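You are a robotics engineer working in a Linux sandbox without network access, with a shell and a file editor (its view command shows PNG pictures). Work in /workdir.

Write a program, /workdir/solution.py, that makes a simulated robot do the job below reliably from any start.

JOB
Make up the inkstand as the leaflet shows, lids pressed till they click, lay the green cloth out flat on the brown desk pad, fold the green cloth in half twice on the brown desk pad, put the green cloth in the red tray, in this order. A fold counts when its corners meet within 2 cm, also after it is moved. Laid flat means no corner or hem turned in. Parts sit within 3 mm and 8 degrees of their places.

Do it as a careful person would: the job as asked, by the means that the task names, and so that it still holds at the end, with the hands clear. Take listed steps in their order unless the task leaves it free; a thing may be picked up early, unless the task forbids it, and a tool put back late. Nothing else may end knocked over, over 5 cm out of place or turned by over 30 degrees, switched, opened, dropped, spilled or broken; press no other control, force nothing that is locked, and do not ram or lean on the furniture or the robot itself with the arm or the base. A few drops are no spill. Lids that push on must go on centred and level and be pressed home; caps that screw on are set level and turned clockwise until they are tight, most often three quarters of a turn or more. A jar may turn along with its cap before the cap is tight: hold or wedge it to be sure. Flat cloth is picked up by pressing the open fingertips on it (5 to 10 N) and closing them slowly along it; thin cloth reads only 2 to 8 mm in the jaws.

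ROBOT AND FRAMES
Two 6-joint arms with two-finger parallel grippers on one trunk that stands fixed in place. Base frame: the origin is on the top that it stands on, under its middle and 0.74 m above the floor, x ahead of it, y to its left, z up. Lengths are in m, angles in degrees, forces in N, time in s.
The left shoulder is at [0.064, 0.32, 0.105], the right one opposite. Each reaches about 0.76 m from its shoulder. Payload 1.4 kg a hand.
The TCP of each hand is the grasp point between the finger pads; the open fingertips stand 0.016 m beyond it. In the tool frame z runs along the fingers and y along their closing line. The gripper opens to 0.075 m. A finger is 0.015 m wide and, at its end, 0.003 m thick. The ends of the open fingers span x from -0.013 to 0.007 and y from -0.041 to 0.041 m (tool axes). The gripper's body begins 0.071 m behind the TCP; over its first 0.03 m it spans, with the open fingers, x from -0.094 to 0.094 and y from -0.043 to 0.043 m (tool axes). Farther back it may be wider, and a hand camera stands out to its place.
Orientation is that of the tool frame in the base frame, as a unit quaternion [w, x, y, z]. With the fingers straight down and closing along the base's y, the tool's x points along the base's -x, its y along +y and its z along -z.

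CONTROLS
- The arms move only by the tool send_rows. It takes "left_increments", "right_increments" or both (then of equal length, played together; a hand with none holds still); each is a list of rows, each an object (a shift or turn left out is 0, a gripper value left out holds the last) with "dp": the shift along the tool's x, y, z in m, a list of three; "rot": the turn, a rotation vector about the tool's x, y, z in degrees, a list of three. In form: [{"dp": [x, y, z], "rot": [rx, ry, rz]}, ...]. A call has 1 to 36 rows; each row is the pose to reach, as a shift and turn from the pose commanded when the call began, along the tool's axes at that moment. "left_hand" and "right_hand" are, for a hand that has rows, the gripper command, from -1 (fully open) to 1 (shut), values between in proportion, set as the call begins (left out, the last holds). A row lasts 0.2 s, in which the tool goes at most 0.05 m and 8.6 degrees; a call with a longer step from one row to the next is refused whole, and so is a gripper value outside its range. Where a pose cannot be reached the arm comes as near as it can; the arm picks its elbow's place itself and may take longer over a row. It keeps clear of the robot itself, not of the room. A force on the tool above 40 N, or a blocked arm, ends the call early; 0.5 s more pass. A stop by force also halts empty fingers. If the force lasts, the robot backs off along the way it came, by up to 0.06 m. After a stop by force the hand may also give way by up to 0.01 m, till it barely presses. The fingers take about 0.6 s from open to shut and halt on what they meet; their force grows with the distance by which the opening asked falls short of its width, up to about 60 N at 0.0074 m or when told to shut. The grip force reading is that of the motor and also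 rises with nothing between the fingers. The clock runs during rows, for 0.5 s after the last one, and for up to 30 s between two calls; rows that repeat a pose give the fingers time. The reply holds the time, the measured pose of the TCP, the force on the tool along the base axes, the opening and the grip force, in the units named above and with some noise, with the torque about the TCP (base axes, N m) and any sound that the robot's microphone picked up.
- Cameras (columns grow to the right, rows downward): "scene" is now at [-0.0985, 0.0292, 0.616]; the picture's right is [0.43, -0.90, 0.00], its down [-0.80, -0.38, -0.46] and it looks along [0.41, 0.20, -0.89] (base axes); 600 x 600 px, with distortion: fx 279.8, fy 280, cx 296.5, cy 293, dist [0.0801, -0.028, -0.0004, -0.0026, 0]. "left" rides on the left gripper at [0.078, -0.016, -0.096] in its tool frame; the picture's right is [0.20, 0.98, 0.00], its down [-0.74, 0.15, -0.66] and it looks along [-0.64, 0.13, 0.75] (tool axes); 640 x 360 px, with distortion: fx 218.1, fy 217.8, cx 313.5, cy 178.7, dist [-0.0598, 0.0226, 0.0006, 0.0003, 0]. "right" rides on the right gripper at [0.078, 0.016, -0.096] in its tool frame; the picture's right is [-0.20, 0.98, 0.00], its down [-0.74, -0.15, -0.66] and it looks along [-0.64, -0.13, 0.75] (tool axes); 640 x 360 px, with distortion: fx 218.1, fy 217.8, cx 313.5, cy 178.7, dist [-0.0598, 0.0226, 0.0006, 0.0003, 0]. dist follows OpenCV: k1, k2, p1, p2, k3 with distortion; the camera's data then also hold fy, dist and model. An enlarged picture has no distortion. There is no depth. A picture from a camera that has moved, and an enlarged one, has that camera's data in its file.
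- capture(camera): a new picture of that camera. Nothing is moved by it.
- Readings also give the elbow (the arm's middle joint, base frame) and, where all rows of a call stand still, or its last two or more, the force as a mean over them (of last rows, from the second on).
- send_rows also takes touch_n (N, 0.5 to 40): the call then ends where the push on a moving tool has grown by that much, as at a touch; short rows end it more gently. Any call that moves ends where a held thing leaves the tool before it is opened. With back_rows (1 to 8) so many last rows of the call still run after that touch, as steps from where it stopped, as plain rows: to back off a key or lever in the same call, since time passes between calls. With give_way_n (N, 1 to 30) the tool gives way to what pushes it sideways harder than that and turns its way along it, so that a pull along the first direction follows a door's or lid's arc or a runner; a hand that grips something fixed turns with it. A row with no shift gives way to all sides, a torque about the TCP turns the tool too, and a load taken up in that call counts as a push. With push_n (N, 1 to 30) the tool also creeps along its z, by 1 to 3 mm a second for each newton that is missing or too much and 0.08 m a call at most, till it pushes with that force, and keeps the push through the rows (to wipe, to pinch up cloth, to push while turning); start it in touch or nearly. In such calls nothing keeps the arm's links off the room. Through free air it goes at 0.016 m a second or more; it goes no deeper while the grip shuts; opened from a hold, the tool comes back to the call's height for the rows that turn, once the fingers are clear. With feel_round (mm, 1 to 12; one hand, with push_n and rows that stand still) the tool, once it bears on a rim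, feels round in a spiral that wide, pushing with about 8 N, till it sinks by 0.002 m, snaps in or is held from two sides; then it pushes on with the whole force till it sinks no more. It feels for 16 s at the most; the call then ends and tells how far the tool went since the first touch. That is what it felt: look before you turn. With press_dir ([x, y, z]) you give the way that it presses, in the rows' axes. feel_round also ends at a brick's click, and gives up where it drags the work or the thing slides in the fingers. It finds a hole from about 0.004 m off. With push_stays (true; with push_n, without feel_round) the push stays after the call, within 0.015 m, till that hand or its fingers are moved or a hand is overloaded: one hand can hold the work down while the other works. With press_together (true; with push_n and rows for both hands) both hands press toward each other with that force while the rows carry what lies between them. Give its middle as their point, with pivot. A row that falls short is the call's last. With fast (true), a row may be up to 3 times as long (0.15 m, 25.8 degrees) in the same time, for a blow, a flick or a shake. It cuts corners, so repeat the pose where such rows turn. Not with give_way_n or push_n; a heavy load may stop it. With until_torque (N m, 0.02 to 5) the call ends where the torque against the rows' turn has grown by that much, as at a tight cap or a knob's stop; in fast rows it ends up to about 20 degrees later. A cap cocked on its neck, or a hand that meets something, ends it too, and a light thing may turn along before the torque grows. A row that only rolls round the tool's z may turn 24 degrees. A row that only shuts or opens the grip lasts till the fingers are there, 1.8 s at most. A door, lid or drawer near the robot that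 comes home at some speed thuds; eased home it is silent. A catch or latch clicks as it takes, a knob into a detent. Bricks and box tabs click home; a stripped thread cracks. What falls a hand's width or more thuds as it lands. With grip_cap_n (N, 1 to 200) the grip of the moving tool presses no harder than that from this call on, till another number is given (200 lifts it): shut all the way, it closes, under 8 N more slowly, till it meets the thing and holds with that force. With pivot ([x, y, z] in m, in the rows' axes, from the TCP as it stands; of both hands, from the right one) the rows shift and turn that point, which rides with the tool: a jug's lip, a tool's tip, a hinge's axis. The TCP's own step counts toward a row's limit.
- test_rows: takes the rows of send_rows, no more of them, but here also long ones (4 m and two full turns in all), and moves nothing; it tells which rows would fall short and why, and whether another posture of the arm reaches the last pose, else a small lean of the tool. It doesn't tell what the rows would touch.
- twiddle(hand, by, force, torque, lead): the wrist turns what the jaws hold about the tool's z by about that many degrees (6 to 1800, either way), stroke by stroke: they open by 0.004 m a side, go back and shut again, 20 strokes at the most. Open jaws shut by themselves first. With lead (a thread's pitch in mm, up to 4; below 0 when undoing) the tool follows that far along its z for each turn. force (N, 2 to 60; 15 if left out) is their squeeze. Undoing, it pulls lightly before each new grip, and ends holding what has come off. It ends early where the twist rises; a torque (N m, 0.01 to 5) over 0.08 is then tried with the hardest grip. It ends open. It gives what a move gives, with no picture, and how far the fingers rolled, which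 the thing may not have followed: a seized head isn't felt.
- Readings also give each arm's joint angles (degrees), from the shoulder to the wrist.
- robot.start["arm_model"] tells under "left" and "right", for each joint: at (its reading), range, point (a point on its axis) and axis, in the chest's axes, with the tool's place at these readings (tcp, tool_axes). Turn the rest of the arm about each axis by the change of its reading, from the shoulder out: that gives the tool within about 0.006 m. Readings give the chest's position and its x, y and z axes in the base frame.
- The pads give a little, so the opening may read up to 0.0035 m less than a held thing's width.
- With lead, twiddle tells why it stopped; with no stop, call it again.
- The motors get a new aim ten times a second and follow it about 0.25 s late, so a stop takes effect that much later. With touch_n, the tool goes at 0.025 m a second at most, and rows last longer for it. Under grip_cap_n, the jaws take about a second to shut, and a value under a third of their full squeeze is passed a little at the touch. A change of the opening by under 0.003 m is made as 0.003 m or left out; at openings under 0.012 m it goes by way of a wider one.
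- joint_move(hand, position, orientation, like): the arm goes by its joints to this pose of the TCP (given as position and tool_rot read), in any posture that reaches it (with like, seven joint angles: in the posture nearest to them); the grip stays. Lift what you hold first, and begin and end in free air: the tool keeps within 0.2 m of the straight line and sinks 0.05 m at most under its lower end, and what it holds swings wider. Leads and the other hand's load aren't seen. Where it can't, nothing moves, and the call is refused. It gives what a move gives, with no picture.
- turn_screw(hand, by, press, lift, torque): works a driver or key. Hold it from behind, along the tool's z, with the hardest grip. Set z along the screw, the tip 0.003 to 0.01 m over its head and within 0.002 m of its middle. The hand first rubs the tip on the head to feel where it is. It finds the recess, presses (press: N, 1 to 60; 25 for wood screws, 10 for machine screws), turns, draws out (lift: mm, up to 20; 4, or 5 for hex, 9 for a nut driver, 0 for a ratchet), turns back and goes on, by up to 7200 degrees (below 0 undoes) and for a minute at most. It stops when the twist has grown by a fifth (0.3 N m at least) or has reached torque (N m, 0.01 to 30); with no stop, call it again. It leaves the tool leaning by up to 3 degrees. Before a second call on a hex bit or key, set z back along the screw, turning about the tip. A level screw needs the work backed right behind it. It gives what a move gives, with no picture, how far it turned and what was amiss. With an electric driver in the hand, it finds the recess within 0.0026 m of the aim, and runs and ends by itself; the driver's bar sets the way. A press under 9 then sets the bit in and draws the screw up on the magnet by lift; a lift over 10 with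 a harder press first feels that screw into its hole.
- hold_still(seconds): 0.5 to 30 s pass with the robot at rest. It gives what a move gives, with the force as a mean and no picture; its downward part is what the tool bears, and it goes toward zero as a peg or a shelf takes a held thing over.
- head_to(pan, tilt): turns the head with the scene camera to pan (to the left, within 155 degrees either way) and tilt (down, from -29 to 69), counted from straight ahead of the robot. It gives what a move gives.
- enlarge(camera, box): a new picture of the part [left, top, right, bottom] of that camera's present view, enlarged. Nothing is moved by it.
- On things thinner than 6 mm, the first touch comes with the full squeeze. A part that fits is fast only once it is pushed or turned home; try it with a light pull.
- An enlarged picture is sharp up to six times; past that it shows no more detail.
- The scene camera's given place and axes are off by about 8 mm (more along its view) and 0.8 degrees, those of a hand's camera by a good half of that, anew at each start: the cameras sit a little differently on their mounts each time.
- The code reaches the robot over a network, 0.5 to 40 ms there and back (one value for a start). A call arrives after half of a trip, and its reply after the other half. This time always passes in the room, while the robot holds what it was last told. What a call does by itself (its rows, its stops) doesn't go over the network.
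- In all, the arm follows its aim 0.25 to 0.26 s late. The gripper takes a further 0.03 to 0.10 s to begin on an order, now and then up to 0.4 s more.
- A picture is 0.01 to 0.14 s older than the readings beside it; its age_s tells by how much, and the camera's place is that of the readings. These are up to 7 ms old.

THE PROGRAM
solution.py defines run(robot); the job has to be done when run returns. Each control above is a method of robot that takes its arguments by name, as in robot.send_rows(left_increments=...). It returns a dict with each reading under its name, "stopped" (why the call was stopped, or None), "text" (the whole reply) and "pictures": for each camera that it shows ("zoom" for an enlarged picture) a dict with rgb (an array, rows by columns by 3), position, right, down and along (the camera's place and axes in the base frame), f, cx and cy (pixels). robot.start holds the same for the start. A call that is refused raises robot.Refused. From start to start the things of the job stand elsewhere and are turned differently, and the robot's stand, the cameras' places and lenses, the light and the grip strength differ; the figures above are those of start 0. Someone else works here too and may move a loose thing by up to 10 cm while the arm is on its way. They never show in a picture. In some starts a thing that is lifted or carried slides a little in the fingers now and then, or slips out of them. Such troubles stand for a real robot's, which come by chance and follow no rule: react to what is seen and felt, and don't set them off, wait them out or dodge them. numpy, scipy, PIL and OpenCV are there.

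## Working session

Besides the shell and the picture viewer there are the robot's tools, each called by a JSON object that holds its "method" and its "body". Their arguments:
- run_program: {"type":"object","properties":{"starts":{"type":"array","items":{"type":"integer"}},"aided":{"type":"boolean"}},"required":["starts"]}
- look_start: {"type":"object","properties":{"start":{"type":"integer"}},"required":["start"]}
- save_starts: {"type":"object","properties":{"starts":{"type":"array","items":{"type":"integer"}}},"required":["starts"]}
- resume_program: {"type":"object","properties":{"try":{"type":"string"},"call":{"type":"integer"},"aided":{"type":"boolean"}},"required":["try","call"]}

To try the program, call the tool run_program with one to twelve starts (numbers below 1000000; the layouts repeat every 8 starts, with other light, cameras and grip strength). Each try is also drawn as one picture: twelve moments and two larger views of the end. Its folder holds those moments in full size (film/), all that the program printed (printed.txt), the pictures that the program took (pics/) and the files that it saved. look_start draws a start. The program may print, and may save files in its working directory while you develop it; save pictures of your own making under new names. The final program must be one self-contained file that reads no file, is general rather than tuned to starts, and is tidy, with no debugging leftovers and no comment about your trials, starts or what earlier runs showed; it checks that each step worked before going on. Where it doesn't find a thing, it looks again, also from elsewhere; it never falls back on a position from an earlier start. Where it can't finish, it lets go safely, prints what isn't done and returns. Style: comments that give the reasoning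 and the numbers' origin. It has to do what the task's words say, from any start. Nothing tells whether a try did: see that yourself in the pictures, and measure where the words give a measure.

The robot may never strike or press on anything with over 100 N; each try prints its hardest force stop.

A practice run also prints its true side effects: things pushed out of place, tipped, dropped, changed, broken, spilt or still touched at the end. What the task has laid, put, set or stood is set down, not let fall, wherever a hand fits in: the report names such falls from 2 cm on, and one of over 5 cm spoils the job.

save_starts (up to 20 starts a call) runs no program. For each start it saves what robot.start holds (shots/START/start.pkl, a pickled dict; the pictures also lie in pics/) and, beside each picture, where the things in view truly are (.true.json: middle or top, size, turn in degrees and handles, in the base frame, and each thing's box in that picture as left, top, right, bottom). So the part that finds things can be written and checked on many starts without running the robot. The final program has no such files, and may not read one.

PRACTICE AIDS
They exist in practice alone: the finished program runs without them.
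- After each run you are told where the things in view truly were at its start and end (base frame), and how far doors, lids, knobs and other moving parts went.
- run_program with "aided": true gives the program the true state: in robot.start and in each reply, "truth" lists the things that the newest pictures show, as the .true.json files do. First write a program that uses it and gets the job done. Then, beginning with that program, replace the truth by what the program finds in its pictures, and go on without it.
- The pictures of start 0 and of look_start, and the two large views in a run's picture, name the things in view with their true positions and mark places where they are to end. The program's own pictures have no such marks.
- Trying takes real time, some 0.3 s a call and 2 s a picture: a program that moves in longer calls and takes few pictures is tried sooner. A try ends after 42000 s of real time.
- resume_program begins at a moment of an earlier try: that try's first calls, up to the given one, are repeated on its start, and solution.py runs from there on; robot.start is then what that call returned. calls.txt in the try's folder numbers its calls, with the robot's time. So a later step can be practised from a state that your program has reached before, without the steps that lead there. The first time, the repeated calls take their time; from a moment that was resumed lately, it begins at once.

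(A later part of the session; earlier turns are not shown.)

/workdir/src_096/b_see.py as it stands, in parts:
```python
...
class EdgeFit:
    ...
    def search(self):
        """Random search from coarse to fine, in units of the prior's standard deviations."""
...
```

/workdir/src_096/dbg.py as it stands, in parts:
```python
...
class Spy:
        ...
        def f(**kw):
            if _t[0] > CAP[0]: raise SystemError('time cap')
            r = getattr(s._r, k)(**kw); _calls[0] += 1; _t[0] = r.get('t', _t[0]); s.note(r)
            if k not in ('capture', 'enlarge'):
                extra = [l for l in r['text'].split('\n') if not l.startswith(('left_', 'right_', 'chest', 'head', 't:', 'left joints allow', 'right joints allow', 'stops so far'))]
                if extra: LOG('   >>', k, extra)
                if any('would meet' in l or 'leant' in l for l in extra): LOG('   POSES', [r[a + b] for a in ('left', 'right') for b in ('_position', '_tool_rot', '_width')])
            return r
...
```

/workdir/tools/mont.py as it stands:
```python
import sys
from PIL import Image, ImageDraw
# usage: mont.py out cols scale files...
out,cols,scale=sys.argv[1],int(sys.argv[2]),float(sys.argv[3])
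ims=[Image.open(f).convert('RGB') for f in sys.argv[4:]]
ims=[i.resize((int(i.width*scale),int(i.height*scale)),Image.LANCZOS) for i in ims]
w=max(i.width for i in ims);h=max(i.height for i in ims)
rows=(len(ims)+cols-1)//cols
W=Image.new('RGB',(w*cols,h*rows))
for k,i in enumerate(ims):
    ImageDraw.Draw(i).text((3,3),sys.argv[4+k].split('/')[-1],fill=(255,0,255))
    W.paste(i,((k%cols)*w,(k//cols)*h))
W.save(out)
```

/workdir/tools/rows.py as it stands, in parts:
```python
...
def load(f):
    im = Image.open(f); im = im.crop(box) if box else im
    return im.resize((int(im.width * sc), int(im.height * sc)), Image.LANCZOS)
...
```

View /workdir/pics/m.png

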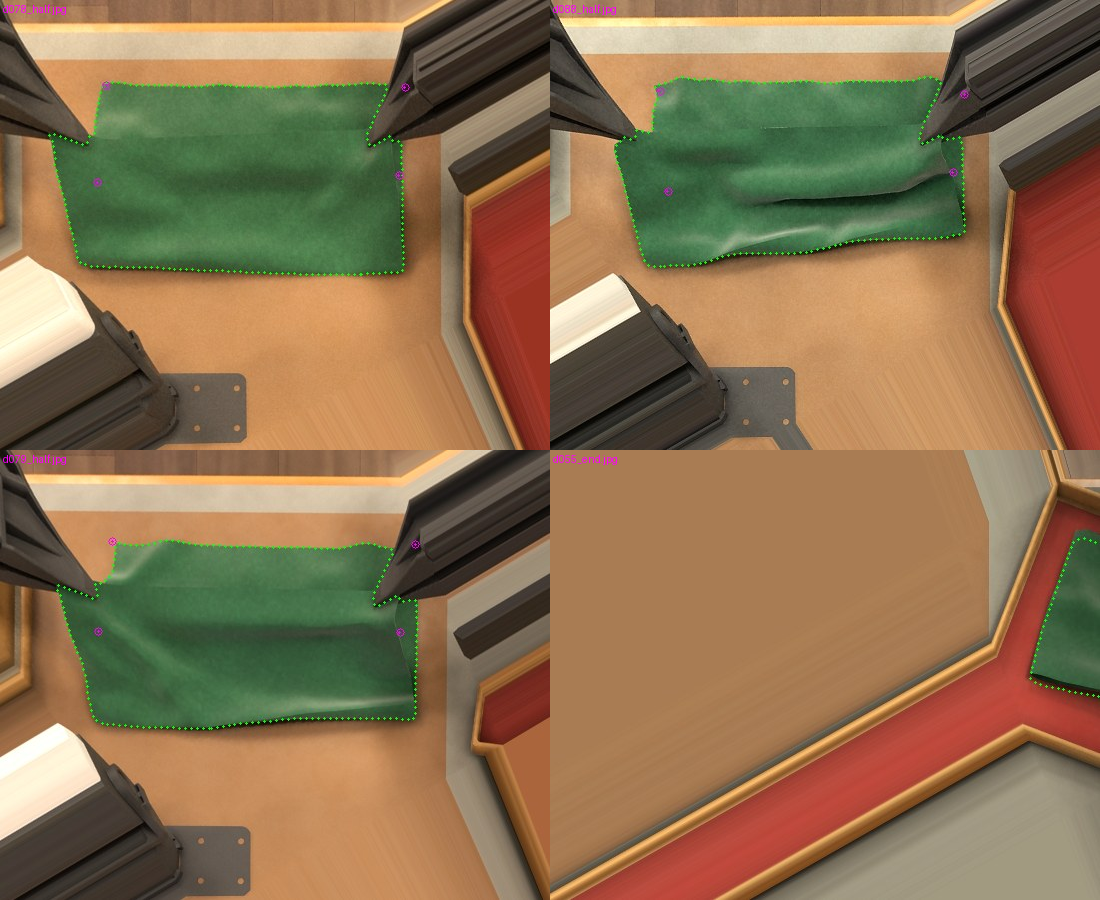

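```bash
cd /workdir && cat src/f_ink.py src/g_ink.py
```

```text
# ------------------------------------------------------- inkstand: shapes

# All sizes were measured in calibrated pictures. The base's x runs along it, its rail is at +y.
BASE_TOP, BASE_SIZE = 0.024, (0.236, 0.080)
BASE_OUTLINE = np.concatenate(
    [segment([-0.118, -0.04, BASE_TOP], [0.118, -0.04, BASE_TOP], 60), arc(0, 0, BASE_TOP, 0.0128, 24, 0, -360),
     segment([0.118, -0.04, BASE_TOP], [0.118, 0.02, BASE_TOP], 16),
     segment([-0.118, 0.02, BASE_TOP], [-0.118, -0.04, BASE_TOP], 16)]
    + [polygon(rectangle(x, 0, BASE_TOP, 0.0396, 0.0396)[::-1], 10) for x in (-0.048, 0.048)]
    + [arc(x, 0, BASE_TOP, 0.0108, 24, 0, -360) for x in (-0.098, 0.098)])
BASE_BALLS = np.concatenate([chain([-0.10, y, 0.02, 0.025], [0.10, y, 0.02, 0.025], 8) for y in (-0.02, 0.02)])
PALE_WOOD = np.array([0.8, 0.7, -0.5])  # brighter and yellower than both the holes and the desk
HOLE_FLOOR, TRAY_FLOOR = 0.012, 0.005
WORK = Plan((0.0, 0.28), (0.44, 0.80), 0.002)  # the desk beside the left arm
# What sets a part off from its ground, as weights for the logarithms of red, green and blue.
TINTS = {'red': [1.0, -0.6, -0.4], 'blue': [-1.0, 0.1, 0.9], 'gold': [0.5, 0.5, -1.0],
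         'copper': [1.0, -0.5, -0.5], 'steel': [0.0] * 3, 'glossy': [0.0] * 3}


def colours(view):
    """How surely each pixel has each colour; the ramps lie between the hues measured on the things."""
    hue, bright = hues(view, 0.8), np.log(blur(view.rgb.max(-1), 0.8) + 3)
    grey = (length(hue) < 0.4) & (bright > np.median(bright))
    a, b = np.moveaxis(hue - (commonest(hue[grey], 0.04) if grey.any() else 0), -1, 0)
    bright -= np.percentile(bright, 70)

    def ramp(value, start, end):
        return np.clip((value - start) / (end - start), 0, 1).astype(np.float32)

    lit = ramp(bright, -1.7, -1.3)
    return {'red': ramp(a + b, 0.15, 0.35) * ramp(a, 0.15, 0.3) * lit, 'blue': ramp(b - a, 0.2, 0.35) * lit,
            'gold': ramp(-b - a, 0.25, 0.45) * lit, 'copper': ramp(a, 0.35, 0.48) * ramp(a + b, 0.45, 0.25) * lit,
            'dark': ramp(bright, -0.5, -1.0), 'steel': ramp(np.hypot(a, b), 0.35, 0.2) * ramp(bright, -0.6, -0.2)}


class Part:
    """A part of the inkstand: its shape (in mm), where it is and where it belongs.

    slot is its place along the base; host is the part that it goes on or in, if not the base.
    """

    def __init__(self, kind, colour, slot, host=None):
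        self.kind, self.slot, self.host = kind, slot, host
        self.name = '%s %s' % (colour, kind)
        self.where, self.seated = None, False
        self.entry, self.home = BASE_TOP, HOLE_FLOOR  # heights of its foot on entering and when home
        self.edges = []  # inner edges that show besides its outline
        # Each sign is a colour, whether it must or must not show, and the points where.
        if kind == 'inkwell':
            self.width, self.height, self.grasp = 0.038, 0.043, 0.017
            self.body = np.r_[rectangle(0, 0, 0, 0.0374, 0.0374), rectangle(0, 0, 0.0338, 0.0374, 0.0374)]
            self.edges = [('glossy', lathe((9.75, 34), (9.75, 41.3))), ('glossy', lathe((6.9, 43.1)))]
            self.signs = [(colour, 1, lathe((16, 4), (16, 30))), (colour, 0, lathe((5, 41))), (colour, 0, lathe((42, 17)))]
        elif kind == 'lid':
            self.width, self.height, self.grasp = 0.028, 0.019, 0.003
            self.body = lathe((13.9, 0), (13.9, 14.3), (11, 16.6), (6, 18.3), (1, 19))
            self.signs = [(colour, 1, lathe((11, 3), (11, 13), (4, 10))), (colour, 0, lathe((24, 9)))]
            self.entry, self.home = HOLE_FLOOR + 0.043, HOLE_FLOOR + 0.034
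        elif kind == 'socket':
            self.width, self.height, self.grasp = 0.020, 0.034, 0.017
            self.body = lathe((9.4, 0), (10, 3), (10, 34))
            self.edges = [('glossy', lathe((10, 34))), ('glossy', lathe((6, 34)))]
            self.signs = [(colour, 1, lathe((8.2, 34))), ('dark', 1, lathe((4, 34)))]
        elif kind == 'shaker':
            self.width, self.height, self.grasp = 0.024, 0.045, 0.021
            self.body = lathe((11.4, 0), (11.9, 2), (11.9, 40), (8.4, 44.8))
            self.signs = [(colour, 1, lathe((9, 4), (9, 22), (8, 40))), (colour, 0, lathe((22, 22)))]
        else:
            self.width, self.height, self.grasp = 0.012, 0.122, 0.062
            self.body = lathe((5.2, 26), (6, 45), (6, 95), (3.6, 119), (1.5, 121.6))
            self.signs = [(colour, 1, lathe((3, 45), (3, 70), (3, 95), (1, 115))), (colour, 0, lathe((16, 55), (14, 100)))]
            self.entry, self.home = HOLE_FLOOR + 0.034, HOLE_FLOOR + 0.006
        self.edges = [(colour, self.body)] + self.edges

    def balls(self, where=(0, 0, 0)):
        radius = min(self.width / 2, 0.009)
        spots = rectangle(0, 0, 0, *[self.width - 2 * radius] * 2) * (1.1 if self.kind == 'inkwell' else 0.75)
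        levels = np.linspace(radius, self.height - radius, 2 + int(self.height / 0.02))
        return np.c_[placed(np.concatenate([at(spots, z) for z in levels]), where), np.full(4 * len(levels), radius)]

    def likeness(self, view, shades, spots):
        """From 0 to 1, how much the picture looks as if the part stood on each of these spots."""
        score = 1.0
        for colour, wanted, points in self.signs:
            uv = view.project(spots[..., None, :] + points[::6])
            share = sample(shades[colour], uv) * view.inside(uv)
            score = score * (share.mean(-1) ** 2 if wanted else 1 - share.mean(-1))
        return score

    def fit(self, view, hidden, where, sd, frame=(np.zeros(3), np.eye(3))):
        """Lay the part's edges on a picture, starting from a place that is given in some frame."""
        def pixels(points, x):
            return view.project(placed(points, x) @ frame[1].T + frame[0])

        outline = np.concatenate([contour(body, pixels(body, where), 48) for _, body in self.edges])
        tints = np.repeat([TINTS[colour] for colour, _ in self.edges], 48, 0)
        return EdgeFit(view, lambda x: pixels(outline, x), where, np.diag(np.square(sd)), tints, hidden, 0.3)

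    def sightings(self, view, hidden):
        """Fits of parts like this one that stand in a picture; where it is expected, less proof will do."""
        shades = {colour: shade * (1 - hidden) for colour, shade in colours(view).items()}
        score, found = blur(self.likeness(view, shades, at(WORK.xy, TRAY_FLOOR)), 0.7), []
        square, lean = self.kind == 'inkwell', 2.5 if self.kind == 'pen' else 0.01  # pens have play in their holes
        sd = np.array([0.002, 0.002, 10 if square else 0.01, 0.0002, lean, lean])
        for _ in range(3):
            spot, sure = WORK.xy[np.unravel_index(score.argmax(), score.shape)], score.max()
            if sure < 0.08:
                break
            score[length(WORK.xy - spot) < 0.025] = 0
            fit = max((self.fit(view, hidden, [*spot, yaw, TRAY_FLOOR, 0, 0], sd)
                       for yaw in ((0, 30, 60) if square else (0,))), key=lambda fit: fit.count)
            fit = self.fit(view, hidden, fit.x, sd * 0.5)
            expected = self.where is not None and length(self.where[:2] - fit.x[:2]) < 0.01
            if fit.share + sure < 1.0: LOG('   sight', self.name, fit.x[:3], 'sure %.2f share %.2f' % (sure, fit.share), expected, ERR(self, fit.x))
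            if fit.share + sure > (0.6 if expected else 0.9) and fit.found.mean() > (0.35 if expected else 0.5):
                found.append(fit)
        return found


# ----------------------------------------------------- inkstand: assembly

# Places (x, y, yaw) from which the hand looks over the desk, as high as it gets with its fingers down.
LOOKOUTS = [(0.33, 0.54, 0), (0.25, 0.55, 0), (0.10, 0.55, 0), (0.30, 0.56, 90), (0.28, 0.44, 90),
            (0.15, 0.68, 10), (0.12, 0.50, 90), (0.33, 0.42, -30), (0.25, 0.65, 45)]
LOOKOUT_HEIGHT = 0.17


def leaflet_parts():
    """The parts in the leaflet's order. With the rail behind, it has blue on the left and red on the right."""
    wells = [Part('inkwell', 'red', 0.048), Part('inkwell', 'blue', -0.048)]
    sockets = [Part('socket', 'steel', 0.098), Part('socket', 'steel', -0.098)]
    lids = [Part('lid', 'gold', well.slot, well) for well in wells]
    pens = [Part('pen', colour, socket.slot, socket) for colour, socket in zip(('red', 'blue'), sockets)]
    return wells + lids + sockets + [Part('shaker', 'copper', 0.0)] + pens


class Inkstand:
    """Makes up the inkstand with the left arm, the only one that reaches it."""

    def __init__(self, rig):
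        self.rig, self.arm, self.parts = rig, rig.left, leaflet_parts()
        self.base = self.carried = None

    def note(self, part, where):
        part.where = where
        self.rig.obstacles.pop(part, None)
        if where is not None:
            self.rig.obstacles[part] = part.balls(where)

    def note_base(self, where):
        self.base = where
        for part in self.parts:
            if part.seated:
                self.note(part, self.seat(part, part.home))

    def seat(self, part, z):
        return np.r_[placed([part.slot, 0, 0], self.base)[:2], self.base[2], z, 0, 0]

    def bulk(self):
        """Points around the carried part, in the tool's axes."""
        part = self.carried
        return np.r_[at(part.body, 0), part.body, [[0, 0, part.height]]] @ self.held[1].T + self.held[0]

    def behind_hand(self, view):
        hidden = self.arm.fingers_in(view)
        if self.carried:
            hidden = np.maximum(hidden, grown(silhouette(self.arm.from_tool(view), self.bulk()), 4))
        return hidden

    def behind_seated(self, view, base):
        hidden = self.behind_hand(view)
        for part in self.parts:
            if part.seated and base is not None:
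                cover = placed(placed(part.body, (part.slot, 0, 0, part.home)), base)
                hidden = np.maximum(hidden, grown(silhouette(view, np.r_[cover, at(cover, BASE_TOP)]), 4))
        return hidden

    def fit_base(self, view, where, sd):
        hidden = self.behind_seated(view, where)
        return EdgeFit(view, lambda x: view.project(placed(BASE_OUTLINE, x)), np.r_[where[:3], 0, 0, 0],
                       np.diag(np.square([sd, sd, sd * 400, 0.0007, 0.25, 0.25])), PALE_WOOD, hidden, 0.25)

    def sight_base(self, view):
        where, score = locate(view, BASE_OUTLINE, BASE_TOP, PALE_WOOD, 0.25, WORK, np.arange(0, 360, 2.0))
        fit = max((self.fit_base(view, where + [0, 0, flip], 0.002) for flip in (0, 180)), key=lambda fit: fit.count)
        DEBUG_FIT('base %.2f' % score, fit)
        if fit.count > 80 and fit.share > 0.75:
            self.note_base(fit.x)

    def sight_parts(self, view, name):
        """Note where the loose parts of this name stand; returns those that the picture shows."""
        loose, seen = [part for part in self.parts if part.name == name and not part.seated], []
        for fit in loose[0].sightings(view, self.behind_seated(view, self.base)):
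            on_base = self.base is not None and (
                np.abs((fit.x[:2] - self.base[:2]) @ rot('z', self.base[2])[:2, :2]) < np.divide(BASE_SIZE, 2) + 0.008).all()
            if loose and not on_base:
                part = min(loose, key=lambda part: 0.015 if part.where is None else length(part.where[:2] - fit.x[:2]))
                self.note(part, fit.x)
                loose.remove(part)
                seen.append(part)
        return seen

    def survey(self, wanted=()):
        """Look around until the base and the wanted parts are found."""
        for lookout in LOOKOUTS + [None]:
            missing = sorted({part.name for part in wanted if part.where is None})
            if not missing and self.base is not None:
                return
            if lookout is None:
                raise Trouble('the %s is not to be found' % (missing + ['base'])[0])
            self.arm.go(*self.arm.raised((at(lookout, 0.0), down(lookout[2])), LOOKOUT_HEIGHT),
                        opening=None if self.carried else FULL_OPENING)
            view = self.arm.look()
            if self.base is None:
                self.sight_base(view)
            for name in missing:
                self.sight_parts(view, name)
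            if len(wanted) == 1: SAVE('survey', view.rgb); LOG('survey', lookout, TRUE(wanted[0]))

    def gripping(self, part, where, yaw, pitch, rise=0.0):
        """The hand's pose on a part, with the lower corners of its fingers at the part's grasp height."""
        R = down(yaw, pitch)
        low = min((R @ [x, 0, TIP])[2] for x in (HEEL, TOE))
        spot = placed([0, 0, part.grasp], where)
        return at(spot - R @ [-0.001, 0, 0.008], spot[2] - low + rise), R

    def plan(self, part):
        """The hand's pitch and its yaws at the tray and at the base that leave the most room at both."""
        arm, seat, opening = self.arm, self.seat(part, part.home), part.width + 0.016
        hidden = {key: self.rig.obstacles.pop(key) for key in (part, part.host) if key in self.rig.obstacles}

        def comfort(where, yaw, pitch):
            ease = min(arm.ease(self.gripping(part, where, yaw, pitch, rise), None, opening) for rise in (0, 0.025, 0.05))
            return min(ease, 1.5) - (wrap(yaw - arm.outward(where)) / 200) ** 2 - (pitch / 35) ** 2

        options = []
        for pitch in range(-15, 36, 5):
            if part.kind == 'inkwell':
                twist = wrap(seat[2] - part.where[2], 90)
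                pairs = [(yaw, yaw + twist) for yaw in part.where[2] + np.arange(0, 360, 90)]
            else:
                pairs = [[max(arm.outward(where) + np.arange(-100, 101, 10), key=lambda yaw: comfort(where, yaw, pitch))
                          for where in (part.where, seat)]]
            options += [(min(comfort(part.where, a, pitch), comfort(seat, b, pitch)), pitch, a, b) for a, b in pairs]
        self.rig.obstacles.update(hidden)
        LOG('plan', part.name, np.round(max(options), 2))
        if max(options)[0] < -0.5:
            raise Trouble('the hand cannot get at the %s' % part.name)
        return max(options)[1:]

    def grasp(self, part, where, yaw):
        """Come down on a part, grip it and lift it."""
        arm = self.arm
        arm.move(*self.gripping(part, where, yaw, self.pitch), 0.015)
        arm.grip(0.0, 6, grip_cap_n=58)
        self.note(part, None)
        LOG('picked', part.name, arm.width, ERR(part, where))
        if not -0.0045 < arm.width - part.width < 0.002:  # the pads give by up to 3.5 mm
            raise Trouble('the fingers have missed the %s' % part.name)
        # The part's frame in the tool's axes, turned so that its x runs along the fingers' faces.
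        (p, R), (foot, axes) = arm.pose, pose_of(where)
        lean = np.degrees(axes[:2, 2] @ toward(yaw))  # across the fingers they have set it upright
        self.carried, self.held = part, (R.T @ (foot - p) * [1, 0, 1], R.T @ rot('z', yaw) @ rot('y', lean))
        arm.load = carried(part.balls(), self.held)
        self.rise()

    def rise(self):
        self.rig.travel({self.arm: [self.arm.raised(self.arm.goal, rise) for rise in (0.04, 0.072)]}, 0.015)

    def release(self, part):
        arm = self.arm
        self.carried, arm.load = None, arm.load[:0]
        for _ in range(3):
            with contextlib.suppress(Trouble):  # a stop by force halts the fingers as well
                arm.follow([(arm.goal[0] + UP * 0.002, arm.goal[1])] * 4, part.width + 0.012, rest=0)
                break
        self.rise()

    def pick(self, part):
        """Fetch a loose part. It may have been moved meanwhile, so it is sighted again from just above."""
        arm = self.arm
        for _ in range(4):
            self.survey([part])
            before, (self.pitch, yaw, self.yaw) = part.where, self.plan(part)
            arm.go(*arm.raised(self.gripping(part, before, yaw, self.pitch), 0.072), opening=part.width + 0.016)
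            view = arm.look()
            if part not in self.sight_parts(view, part.name):
                SAVE('unseen', view.rgb); LOG('unseen', TRUE(part))
                self.note(part, None)
            elif length(part.where[:2] - before[:2]) < 0.008:
                self.origin, self.first_yaw = part.where, yaw + wrap(part.where[2] - before[2], 90)
                return self.grasp(part, self.origin, self.first_yaw)
        raise Trouble('the %s is not where it was seen' % part.name)

    def bearing(self, part, foot):
        """The hand's pose that holds the part upright with its foot at this point."""
        yaw = self.base[2] + 90 * round((self.yaw - self.base[2]) / 90) if part.kind == 'inkwell' else self.yaw
        R = rot('z', yaw) @ self.held[1].T
        return foot - R @ self.held[0], R

    def foot(self):
        p, R = self.arm.pose
        return p + R @ self.held[0]

    def measure_held(self, part, view):
        """See how the part sits in the fingers. If it is not as it was gripped, it has slid along them."""
        local, hidden = self.arm.from_tool(view), self.arm.fingers_in(view, 0.001)
        fit, slid = (part.fit(local, hidden, np.zeros(6), sd, self.held) for sd in
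                     ([0.0015, 0.0005, 0.5, 0.0015, 0.2, 0.3], [0.003, 0.0005, 0.5, 0.006, 0.2, 3.0]))
        LOG('held', (fit.x * [1000, 1000, 1, 1000, 1, 1]).round(1), '%.2f %.2f' % (fit.share, slid.share), fit.count, slid.count, ERR(part, np.r_[self.foot()[:2], 0, self.foot()[2]]))
        if slid.count > 1.3 * fit.count and slid.share > 0.6:
            fit = slid
            DEBUG_FIT('slid', fit); LOG('SLID', (fit.x * [1000, 1000, 1, 1000, 1, 1]).round(1))
        if fit.share > 0.5:
            shift, twist = pose_of(fit.x)
            self.held = (self.held[0] + self.held[1] @ shift, self.held[1] @ twist)
        else: DEBUG_FIT('badheld', fit)

    def come_over(self, part):
        """Carry the part to above its seat, making sure that the base is still there."""
        arm = self.arm
        for _ in range(3):
            self.survey()
            arm.go(*arm.raised(self.bearing(part, at(self.seat(part, 0), 0)), 0.08))
            fit = self.fit_base(arm.look(), self.base, 0.002)
            if fit.count >= 20 and fit.share > 0.7:
                return self.note_base(fit.x)
            DEBUG_FIT('nobase', fit)
            self.base = None
        raise Trouble('the base is not where it was seen')

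    def take_aim(self, part):
        """Measure the held part and its seat in one picture, so that the arm's errors drop out."""
        arm, (p, R), seat = self.arm, self.arm.pose, self.seat(part, part.entry)
        view = arm.look(np.r_[self.bulk(), (placed(rectangle(0, 0, 0, 0.05, 0.05), seat) - p) @ R], 4)
        self.measure_held(part, view)
        if part.host:
            fit = part.host.fit(view, self.behind_hand(view), self.seat(part, HOLE_FLOOR),
                                [0.001, 0.001, 0.7, 0.0005, 0.2, 0.2])
            entry = placed([0, 0, part.entry - HOLE_FLOOR], fit.x)
        else:
            fit = self.fit_base(view, self.base, 0.001)
            entry = placed([part.slot, 0, part.entry], fit.x)
        if fit.share < 0.6: DEBUG_FIT('badseat', fit)
        return (entry if fit.share > 0.6 else pose_of(seat)[0]), view.p

    def steer(self, part, points):
        """Lead the part's foot through points, making up for what the joints' friction holds back."""
        extra = np.zeros(3)
        for point in points:
            self.arm.move(*self.bearing(part, point + extra), 0.004, free=False)
            extra[:2] += 0.8 * (point - self.foot())[:2]

    def insert(self, part):
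        """Put the carried part into its seat; it counts as in when it has sunk by half of the way."""
        arm, early = self.arm, 0.0
        for _ in range(3):
            arm.move(*self.bearing(part, at(self.seat(part, 0), part.entry + 0.02)), 0.015)
            entry, eye = self.take_aim(part)
            # One picture leaves open how far off things are. Meeting the rim too early or late tells it.
            aim = entry + early * (eye - entry) / (eye - entry)[2]
            self.steer(part, [aim + rise * UP for rise in (0.010, 0.005, 0.002)])
            press(arm, 8, 7)
            rim, enough = self.foot()[2], aim[2] - (part.entry - part.home) / 2
            LOG('  push', ((self.foot() - aim) * 1000).round(1))
            if rim > enough:
                arm.look(); LOG('  RIM', TRUE(part, True), 'yaw %.0f' % self.yaw)
                try:
                    push(arm, [arm.goal] * 7, 8, feel_round=4)
                except Trouble:  # it also stops on finding the hole
                    if arm.width < part.width / 2:
                        raise
                press(arm, 8, 7)
                LOG('  feel', ((self.foot() - aim) * 1000).round(1))
                enough = rim - (part.entry - part.home) / 2
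            if self.foot()[2] < enough:
                return
            early = np.clip(rim - entry[2], -0.003, 0.008)
        raise Trouble('the %s does not go in' % part.name)

    def bear_down(self):
        """Press ever harder until a click is heard, and ease off again."""
        for force in (16, 23, 30, 30, 4):
            if force < 10 or not self.rig.clicked:
                with contextlib.suppress(Trouble):  # with the joints' friction, 30 N may read as the limit of 40
                    push(self.arm, [self.arm.goal] * 5, force)
                LOG('  bear', force, self.rig.clicked, self.arm.force)

    def click(self, part):
        """Press a lid home: first as it is held, and should the fingers slide, with their tips on its top."""
        arm, top = self.arm, self.foot() + part.height * UP
        self.bear_down()
        self.release(part)
        if not self.rig.clicked:
            R = arm.lean(top, self.yaw)[1]
            arm.move(top + 0.01 * UP - R @ [(TOE + HEEL) / 2, 0, TIP], R, 0.012, opening=0.0)
            press(arm, 8)
            self.bear_down(); LOG('  top', self.rig.clicked, ((arm.tips - top) * 1000).round(1))
            self.rise()

    def place(self, part):
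        """Seat the carried part. A lid that has not clicked, or a part that stands askew, is taken up again."""
        arm = self.arm
        for _ in range(3):
            self.come_over(part)
            self.rig.clicked = False
            self.insert(part)
            where = np.r_[self.foot()[:2], self.base[2], part.home, 0, 0]
            if part.kind == 'lid':
                self.click(part)
                part.seated = self.rig.clicked
            else:
                self.release(part)
                view = arm.look()
                fit = part.fit(view, arm.fingers_in(view), where, [0.0012, 0.0012, 1, 0.003, 1.5, 1.5])
                part.seated = fit.share > 0.38  # of its outline; over 0.5 when it sits right, under 0.3 when it leans
                if fit.share < 0.5: DEBUG_FIT('after', fit)
                LOG('placed', part.name, 'share %.2f z %.4f' % (fit.share, fit.x[3]), fit.x[4:].round(), TRUE(part, True))
            if part.seated:
                return self.note_base(self.base)
            self.grasp(part, where, self.yaw)
        raise Trouble('the %s does not sit right' % part.name)

    def back_off(self, part):
        """After a mishap, stand a part that is still held where it came from, and take the hand up."""
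        arm = self.arm
        if self.carried and arm.width > part.width / 2:
            if self.foot()[2] < 0.07:
                self.rise()
            R = rot('z', self.first_yaw) @ self.held[1].T
            pose = (pose_of(self.origin)[0] + 0.004 * UP - R @ self.held[0], R)
            arm.go(*arm.raised(pose, 0.07))
            arm.move(*pose, 0.012)
            press(arm, 5)
        if arm.tips[2] < 0.09:
            self.release(part)
        self.carried, arm.load = None, arm.load[:0]

    def study_base(self):
        """Refine the arm's model where it matters most, from views (along, z, yaw, pitch) of the base's holes."""
        arm, model = self.arm, self.rig.model
        model.add('base', self.base[:3], [0.005, 0.005, 1.5])
        views = [(0.0, 0.09, -60, 0), (0.02, 0.08, 0, 0), (-0.01, 0.10, 50, 0), (0.08, 0.09, 0, 12)]
        poses = [(placed([along, 0, z], self.base), down(arm.outward(self.base) + yaw, pitch)) for along, z, yaw, pitch in views]
        learn_from(arm, poses, 'base', BASE_OUTLINE, PALE_WOOD, 0.25)
        self.base = np.r_[model['base'], 0, 0, 0]

    def make_up(self):
        self.survey(self.parts)
        del self.rig.obstacles['parts tray']  # each part is now known by itself
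        self.study_base()
        for part in self.parts:
            for _ in range(6):
                try:
                    self.pick(part)
                    self.place(part)
                    break
                except MISHAPS as trouble:
                    SAVE('trouble', self.arm.look().rgb); MARK(self.rig, 'ink%d' % _calls[0], ink=([(p.where, p.seated) for p in self.parts], self.base))
                    LOG('TROUBLE', trouble, WHERE(trouble), self.arm.width, self.arm.tips, TRUE(part))
                    with contextlib.suppress(Trouble):
                        self.back_off(part)
                    if 'not to be found' in str(trouble): break
            else:
                raise Trouble('the %s is not in its place' % part.name)
        self.rig.obstacles['parts tray'] = beside_pad(self.rig, 0.04)
        self.rig.obstacles['base'] = carried(BASE_BALLS, pose_of(self.base))
        step_aside(self.rig)
```

```bash
cd /workdir && cat > tools/pic.py <<'EOF'
"""pic.py run_start call...: the picture files of these calls"""
import sys,re,glob
d='/workdir/runs/'+sys.argv[1]; n={'zoom':0,'left':0,'right':0,'scene':0}; fs={k:sorted(glob.glob(d+'/pics/*_%s.png'%k),key=lambda f:int(f.split('/')[-1].split('_')[0])) for k in n}
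for k in fs: fs[k]=[f for f in fs[k] if not f.split('/')[-1].startswith('000')]
for l in open(d+'/calls.txt'):
    m=re.match(r'\s*(\d+)',l)
    k='zoom' if 'enlarge' in l else next((c for c in ('left','right','scene') if c in l),None) if 'capture' in l else None
    if k:
        if m[1] in sys.argv[2:]: print(fs[k][n[k]])
        n[k]+=1
EOF
sed -n '108,113p;562,567p' runs/096_start54/calls.txt | cut -c1-150| head -6; sed -n '562,567p' runs/096_start58/calls.txt | cut -c1-150; grep -E "^\[112 .*TROUBLE" runs/096_start54/log.txt | cut -c200-; grep -E "picked|placed" runs/096_start54/log.txt | cut -c1-120; ls runs/096_start54/pics | sed -n 30,50p | tr '\n' ' '
```

```text
108 158.3 s capture
109 163.1 s send_rows
110 163.1 s capture
111 165.2 s send_rows
112 165.3 s capture
113 166.7 s send_rows
562 970.0 s send_rows
563 972.7 s send_rows
564 977.3 s send_rows
565 977.3 s capture
566 977.6 s enlarge
567 979.0 s send_rows
ove', 'follow', 'play'] 0.0435 [0.2791 0.5635 0.0453] [([0.351, 0.561, 0.015], 0), ([0.279, 0.563, 0.015], 0)]
[78 115s] picked red inkwell 0.0374 err [ 4.9  1.4 -0.6] tilt 0 yaw -1.3
[91 133s] placed red inkwell share 0.72 z 0.0157 [ 2. -0.] off [-1. -1.  1.] tilt 0
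[95 140s] picked blue inkwell 0.0374 err [ 5.2  1.1 -0.4] tilt 0 yaw -1.0
[108 158s] placed blue inkwell share 0.94 z 0.0115 [ 1. -0.] off [0. 1. 1.] tilt 0
[118 177s] picked gold lid 0.0267 err [ 5.4  1.4 -0.6] tilt 1
[135 203s] picked gold lid 0.0267 err [ 5.8  0.9 -0.6] tilt 0
[153 233s] picked steel socket 0.0188 err [ 4.3 -0.3 -0.2] tilt 0
[166 251s] placed steel socket share 0.88 z 0.0117 [ 2. -0.] off [-1.  0.  0.] tilt 0
[170 259s] picked steel socket 0.0177 err [ 4.   2.7 -0.1] tilt 1
[184 279s] placed steel socket share 0.89 z 0.0087 [ 2. -1.] off [ 1. -1.  0.] tilt 0
[190 291s] picked copper shaker 0.0226 err [ 4.5  1.7 -0.6] tilt 0
[203 308s] placed copper shaker share 0.81 z 0.0125 [ 5. -1.] off [ 0. -1.  1.] tilt 0
[207 317s] picked red pen 0.011 err [4.8 2.  0.1] tilt 0
[221 337s] placed red pen share 0.98 z 0.0226 [3. 3.] off [ 1. -2.  0.] tilt 3
[225 346s] picked blue pen 0.011 err [ 5.9  1.5 -0. ] tilt 0
[240 368s] placed blue pen share 0.67 z 0.0183 [-1.  0.] off [ 1. -2.  0.] tilt 0
031_zoom.png 035_right.json 035_right.png 037_right.json 037_right.png 039_right.json 039_right.png 042_right.json 042_right.png 044_right.json 044_right.png 047_right.json 047_right.png 049_right.json 049_right.png 054_zoom.json 054_zoom.png 057_zoom.json 057_zoom.png 061_left.json 061_left.png 
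```

```bash
cd /workdir && python3 - <<'EOF'
import glob,json
for f in sorted(glob.glob('runs/096_start54/pics/*_left.json'))[8:34]:
    j=json.load(open(f)); print(f[-13:-5], [round(v,3) for v in j['position']], end='; ')
EOF
ls runs/096_start54/d*trouble*; ls runs/096_start58/d05[3-6]*; ls runs/096_start54/film
```

```text
080_left [0.005, 0.544, 0.263]; 083_left [0.042, 0.543, 0.185]; 085_left [0.107, 0.519, 0.174]; 088_left [0.169, 0.514, 0.197]; 090_left [0.102, 0.563, 0.167]; 093_left [0.353, 0.54, 0.2]; 099_left [0.127, 0.537, 0.199]; 111_left [0.125, 0.539, 0.205]; 113_left [0.292, 0.553, 0.209]; 119_left [0.128, 0.45, 0.208]; 131_left [0.129, 0.452, 0.215]; 134_left [0.198, 0.542, 0.19]; 136_left [0.194, 0.54, 0.155]; 141_left [0.23, 0.502, 0.191]; 146_left [0.111, 0.546, 0.194]; 160_left [0.302, 0.495, 0.19]; 166_left [0.105, 0.45, 0.193]; 181_left [0.372, 0.436, 0.209]; 186_left [0.114, 0.596, 0.211]; 197_left [0.109, 0.592, 0.213]; 200_left [0.216, 0.447, 0.206]; 205_left [0.11, 0.397, 0.21]; 217_left [0.113, 0.394, 0.214]; 219_left [0.295, 0.44, 0.21]; 222_left [0.23, 0.473, 0.209]; 227_left [0.107, 0.494, 0.214]; runs/096_start54/d021_trouble.jpg
runs/096_start58/d053_scoop.jpg
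runs/096_start58/d054_tray.jpg
runs/096_start58/d055_end.jpg
runs/096_start58/d056_p.jpg
00_0s.png
01_203s.png
02_662s.png
03_853s.png
04_964s.png
05_1214s.png
06_1415s.png
07_1466s.png
08_1541s.png
09_1572s.png
10_1798s.png
11_1902s.png
```

```bash
cd /workdir && python3 tools/mont.py pics/m.png 2 1 runs/096_start54/pics/134_left.png runs/096_start54/pics/136_left.png runs/096_start58/d054_tray.jpg; sed -n 1,200p src/d_cal.py | grep -n "def " ; sed -n '/def find_tray/,/^def /p;/def step_aside/,/^def /p' src/d_cal.py
```

```text
10:def find_fingertips(shown, gone, local):
32:def learn_fingertips(arm):
49:def pad_alone(view, where, hidden):
70:def learn_from(arm, poses, name, outline, tint, strong):
84:    def fitted(names, view, hidden):
96:def learn_pad(rig):
125:def find_tray(rig):
142:def find_brink(rig):
150:def step_aside(rig, arms=None):
156:def beside_pad(rig, height):
163:def calibrate_arm(arm, heap):
181:def calibrate(rig):
def find_tray(rig):
    """The place of the red tray, whose rim the hands keep clear of from then on."""
    for pan in (None, 0, -30):
        if pan is not None:
            rig.turn_head(pan, GAZE[1])
        where, score = locate(rig.look(), TRAY_OUTLINE, 0.013, np.array([0.6, -1.0, 0.4]), 0.3, DESK, np.arange(-45, 45, 2.0))
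        LOG('tray', where, score, TRUTH.get('red tray', [{}])[0].get('centre'))
        if score > 0.3:
            break
    else:
        raise Trouble('the red tray is not to be found')
    if pan is not None:
        rig.turn_head(*GAZE)
    rig.obstacles['tray'] = carried(TRAY_RIM, pose_of(where))
    return where


def find_brink(rig):
def step_aside(rig, arms=None):
    for arm in arms or (rig.right, rig.left):
        if length(arm.tips - ASIDE[arm.side][0]) > 0.01:
            arm.go(*arm.lean(*ASIDE[arm.side]))


def beside_pad(rig, height):
```

View /workdir/pics/m.png

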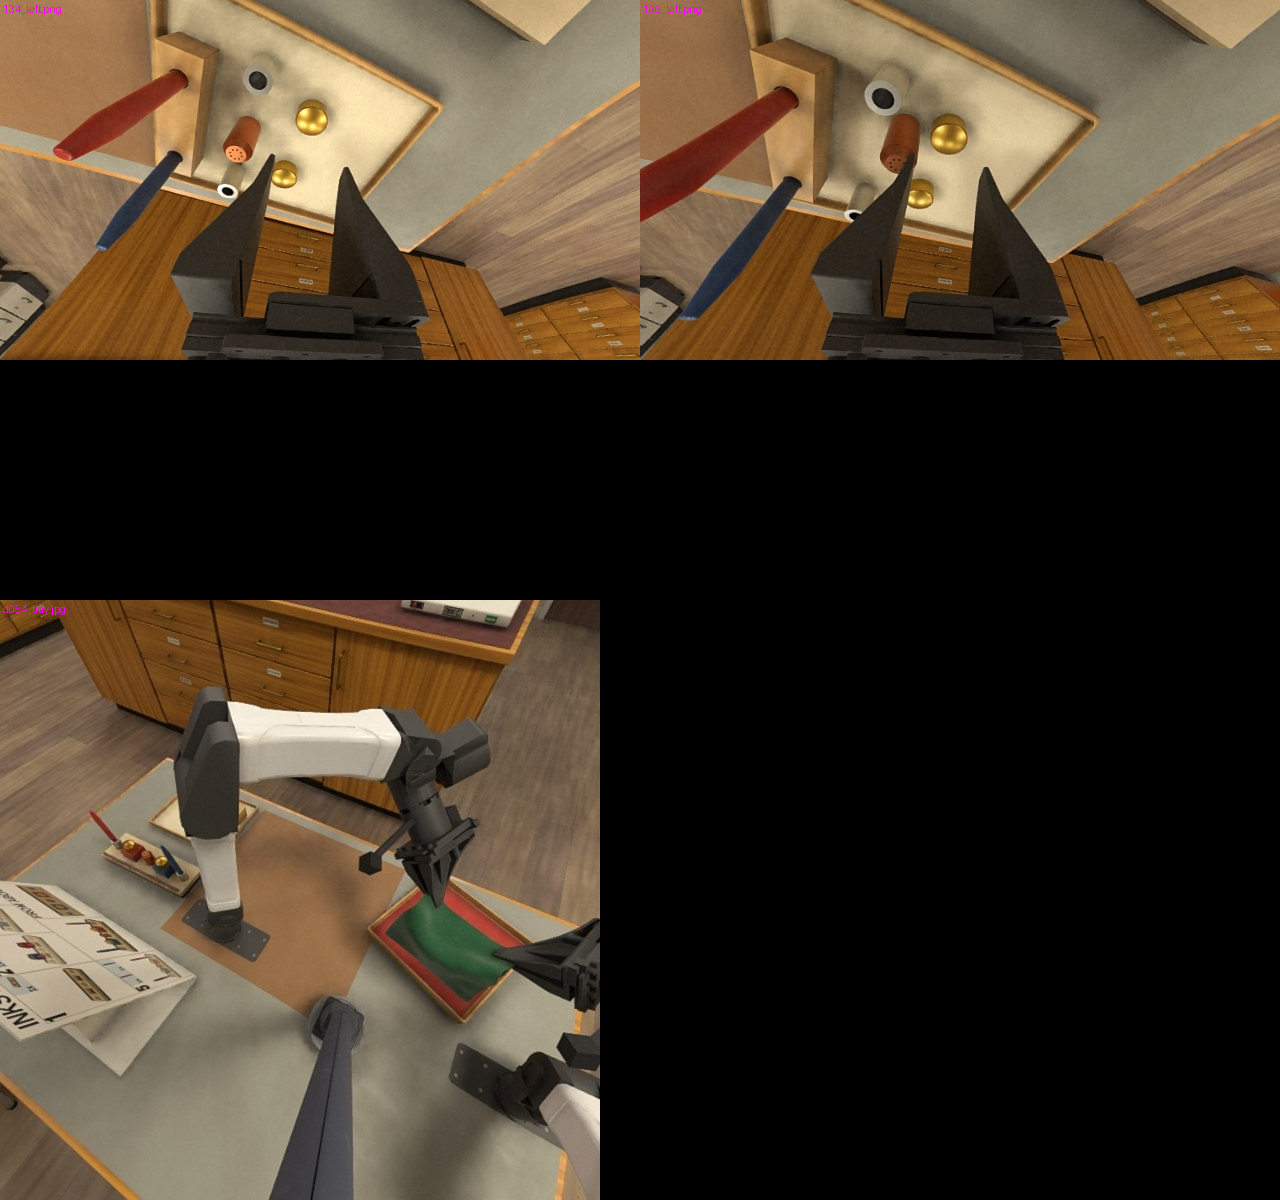

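```bash
cd /workdir && python3 tools/mont.py pics/m.png 2 0.9 $(python3 tools/pic.py 096_start58 566) $(python3 tools/pic.py 096_start57 $(grep -m1 "SPREAD end" runs/096_start57/log.txt | sed -E 's/\[([0-9]+) .*/\1/')); grep -A1 "SPREAD end" runs/096_*/log.txt runs/088_*/log.txt | grep oblong | cut -c6-140; grep -n ASIDE src/*.py | head -2
```

```text
096_start38/log.txt-[805 1424s] oblong off [ -1. -18.   0.  -6.] blunt [2. 2. 2. 1.] ragged 4 skew 0.3 [ 0.2812 -0.1453]
096_start47/log.txt-[1004 1818s] oblong off [  4. -12.   4.  -2.] blunt [9. 2. 8. 2.] ragged 7 skew 3.9 [ 0.3118 -0.1384]
096_start54/log.txt-[560 961s] oblong off [ 1. -9. -3. -3.] blunt [1. 3. 3. 1.] ragged 3 skew -0.1 [ 0.275  -0.1376]
096_start57/log.txt-[577 997s] oblong off [ 3. -8. -0. -3.] blunt [5. 1. 3. 1.] ragged 4 skew 1.8 [ 0.2666 -0.151 ]
096_start57/log.txt-[918 1624s] oblong off [ 1. -3.  1. -1.] blunt [6. 3. 2. 2.] ragged 4 skew 0.4 [ 0.2601 -0.1529]
096_start58/log.txt-[566 977s] oblong off [  2. -27.   4.   0.] blunt [6. 1. 4. 4.] ragged 6 skew 3.9 [ 0.2892 -0.1267]
096_start58/log.txt-[945 1680s] oblong off [  3. -17.   1.  -3.] blunt [3. 2. 2. 1.] ragged 4 skew 0.2 [ 0.2771 -0.1297]
096_start59/log.txt-[756 1383s] oblong off [  0. -11.   1.  -2.] blunt [5. 2. 2. 1.] ragged 8 skew 4.2 [ 0.2621 -0.1286]
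096_start61/log.txt-[577 985s] oblong off [-4.  2. -8. -0.] blunt [ 2. 11.  8.  1.] ragged 9 skew 3.0 [ 0.2799 -0.1518]
088_start37/log.txt-[893 1561s] oblong off [ 1.  7. -4.  1.] blunt [6. 6. 0. 1.] ragged 6 skew -0.2 [ 0.2727 -0.1577]
088_start39/log.txt-[867 1582s] oblong off [ 1. -7. -6.  2.] blunt [ 2. 13.  1.  1.] ragged 10 skew 0.1 [ 0.3107 -0.1404]
088_start41/log.txt-[542 929s] oblong off [-0.  6. -4.  2.] blunt [6. 9. 4. 0.] ragged 7 skew -0.4 [ 0.2618 -0.1619]
088_start42/log.txt-[668 1174s] oblong off [ 1. -8. -1. -7.] blunt [4. 4. 9. 1.] ragged 7 skew 2.5 [ 0.2819 -0.1312]
088_start43/log.txt-[603 1040s] oblong off [  0. -10.  -3.  -1.] blunt [5. 6. 3. 0.] ragged 8 skew 2.1 [ 0.2543 -0.1299]
088_start44/log.txt-[603 1014s] oblong off [ 3. -9. -1.  5.] blunt [6. 2. 4. 2.] ragged 5 skew 2.4 [ 0.2985 -0.1184]
src/d_cal.py:122:ASIDE = {'left': ([0.31, 0.44, 0.20], 25.0), 'right': ([0.36, -0.25, 0.16], 10.0)}  # out of the head's sight of the pad
src/d_cal.py:152:        if length(arm.tips - ASIDE[arm.side][0]) > 0.01:
```

View /workdir/pics/m.png

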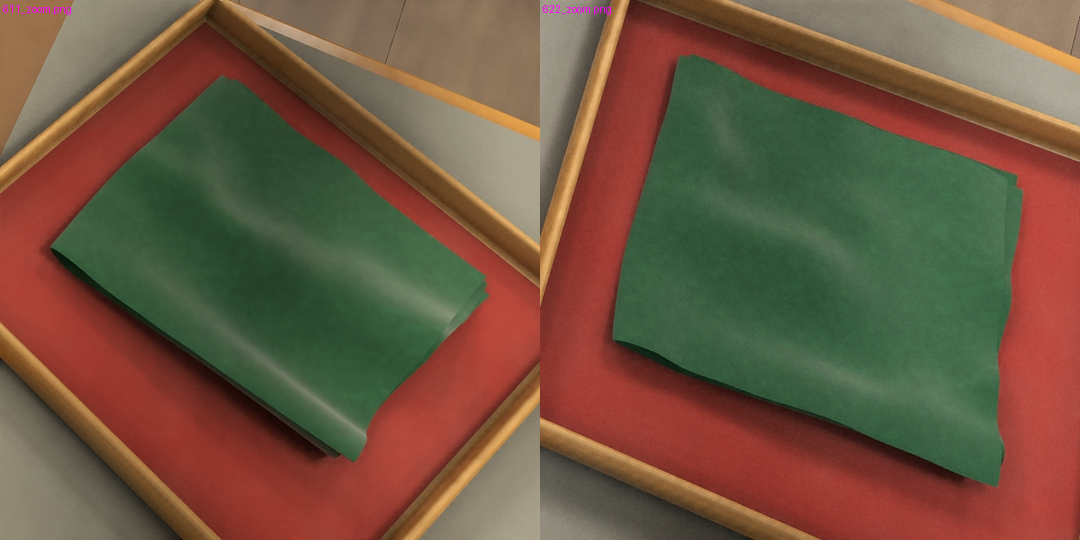

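```bash
cd /workdir && python3 - <<'EOF'
import re,glob,ast,numpy as np
for d in sorted(glob.glob('runs/096_*')+glob.glob('runs/095_*')+glob.glob('runs/088_*')):
    L=open(d+'/log.txt').read().split('\n')
    for i,l in enumerate(L):
        m=re.search(r'\] half \[(.*)\]',l)
        if m:
            e=np.array(m[1].split(),float).reshape(2,2); c=np.array(ast.literal_eval(re.search(r'(\[\[.*\]\])',L[i-1])[1])); c=c[np.argsort(-c[:,0])[:2]]; c=c[np.argsort(c[:,1])]
            j=next(k for k in range(i,len(L)) if ' p area' in L[k] or k==len(L)-1)
            try:
                f=np.array(ast.literal_eval(re.search(r'(\[\[.*\]\])',L[j])[1])); c0=np.array(ast.literal_eval(re.search(r'(\[\[.*\]\])',L[i-1])[1])); o=np.argsort(-c0[:,0]); lo=sorted(o[:2],key=lambda k:c0[k,1]); up=sorted(o[2:],key=lambda k:c0[k,1]); r=((f[up]-f[lo])[:,:2]*1000).round().astype(int).tolist()
            except Exception: r=None
            print(d[5:], 'err R,L',((e-c[:,:2])*1000).round().astype(int).tolist(),'seen %.0f true %.0f'%(1000*np.linalg.norm(e[1]-e[0]),1000*np.linalg.norm(c[1]-c[0])),'upper-lower',r)
EOF
```

```text
088_start37 err R,L [[38, -21], [21, -6]] seen 303 true 288 upper-lower [[-8, -21], [24, -1]]
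088_start37 err R,L [[3, 4], [-1, -4]] seen 299 true 307 upper-lower [[-9, -2], [-8, 6]]
088_start39 err R,L [[3, 4], [3, 6]] seen 303 true 300 upper-lower [[-5, -6], [3, 3]]
088_start41 err R,L [[3, -3], [-6, -2]] seen 311 true 310 upper-lower [[-4, -3], [3, -5]]
088_start42 err R,L [[-3, 1], [0, 1]] seen 303 true 303 upper-lower [[-13, -5], [1, -2]]
088_start43 err R,L [[-1, 5], [7, 6]] seen 306 true 306 upper-lower [[-4, -3], [2, 4]]
088_start44 err R,L [[10, 1], [0, 1]] seen 297 true 297 upper-lower [[-1, -3], [-2, 8]]
088_start45 err R,L [[-7, 6], [-8, 1]] seen 295 true 300 upper-lower [[-10, 1], [-9, 7]]
088_start47 err R,L [[-19, -8], [4, 1]] seen 309 true 300 upper-lower [[-17, -2], [-7, -1]]
095_start38 err R,L [[-5, 2], [-1, 5]] seen 301 true 297 upper-lower [[-12, -4], [3, 2]]
095_start40 err R,L [[-1, 1], [1, -1]] seen 305 true 307 upper-lower [[-3, -3], [-4, -1]]
095_start42 err R,L [[8, 5], [-3, -3]] seen 302 true 310 upper-lower [[-18, 16], [-4, -2]]
095_start45 err R,L [[-5, 3], [-9, 1]] seen 305 true 307 upper-lower [[1, 0], [-6, 4]]
095_start47 err R,L [[-6, 0], [-3, -2]] seen 300 true 302 upper-lower [[-9, -6], [2, 4]]
095_start49 err R,L [[-4, 3], [-10, 2]] seen 306 true 306 upper-lower [[-10, 1], [-12, 0]]
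095_start51 err R,L [[3, 5], [3, 4]] seen 302 true 303 upper-lower [[-12, -9], [-3, -3]]
095_start52 err R,L [[14, -2], [-3, -7]] seen 298 true 302 upper-lower [[-27, -7], [-30, -3]]
095_start53 err R,L [[-7, 11], [-6, 1]] seen 301 true 310 upper-lower [[-7, 8], [0, 2]]
096_start38 err R,L [[-1, 21], [-6, 3]] seen 289 true 308 upper-lower [[12, 13], [-3, 14]]
096_start38 err R,L [[-7, 2], [-8, -1]] seen 302 true 305 upper-lower [[-5, -5], [0, 0]]
096_start47 err R,L [[-1, 23], [-5, -2]] seen 289 true 314 upper-lower [[11, 12], [-1, 7]]
096_start47 err R,L [[-5, -1], [-2, -1]] seen 311 true 312 upper-lower [[-5, -2], [-1, 0]]
096_start51 err R,L [[4, 6], [7, 8]] seen 312 true 311 upper-lower [[-2, -3], [1, -1]]
096_start51 err R,L [[17, 9], [3, 5]] seen 299 true 304 upper-lower [[6, 7], [8, 7]]
096_start54 err R,L [[1, 13], [4, -3]] seen 299 true 315 upper-lower [[1, 10], [-1, 3]]
096_start54 err R,L [[3, 7], [3, -1]] seen 299 true 307 upper-lower [[-9, 18], [-2, 8]]
096_start56 err R,L [[-1, 0], [3, 0]] seen 310 true 310 upper-lower [[9, 7], [8, 4]]
096_start56 err R,L [[1, -1], [-1, -3]] seen 304 true 307 upper-lower [[5, 5], [4, 2]]
096_start57 err R,L [[1, 6], [-8, -2]] seen 294 true 302 upper-lower [[4, 5], [-4, 7]]
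096_start57 err R,L [[-8, -1], [-1, 1]] seen 310 true 308 upper-lower [[0, 4], [6, 1]]
096_start58 err R,L [[-3, 6], [-5, 4]] seen 307 true 309 upper-lower [[-4, -4], [2, -5]]
096_start58 err R,L [[-6, 6], [-7, 6]] seen 299 true 298 upper-lower [[-6, -6], [3, 8]]
096_start59 err R,L [[11, 7], [5, 3]] seen 306 true 309 upper-lower [[-2, -6], [-10, -2]]
096_start61 err R,L [[-3, -2], [2, -3]] seen 301 true 302 upper-lower [[0, -2], [0, 3]]
096_start61 err R,L [[-1, -2], [3, -1]] seen 308 true 308 upper-lower [[-2, -2], [-13, -8]]
```

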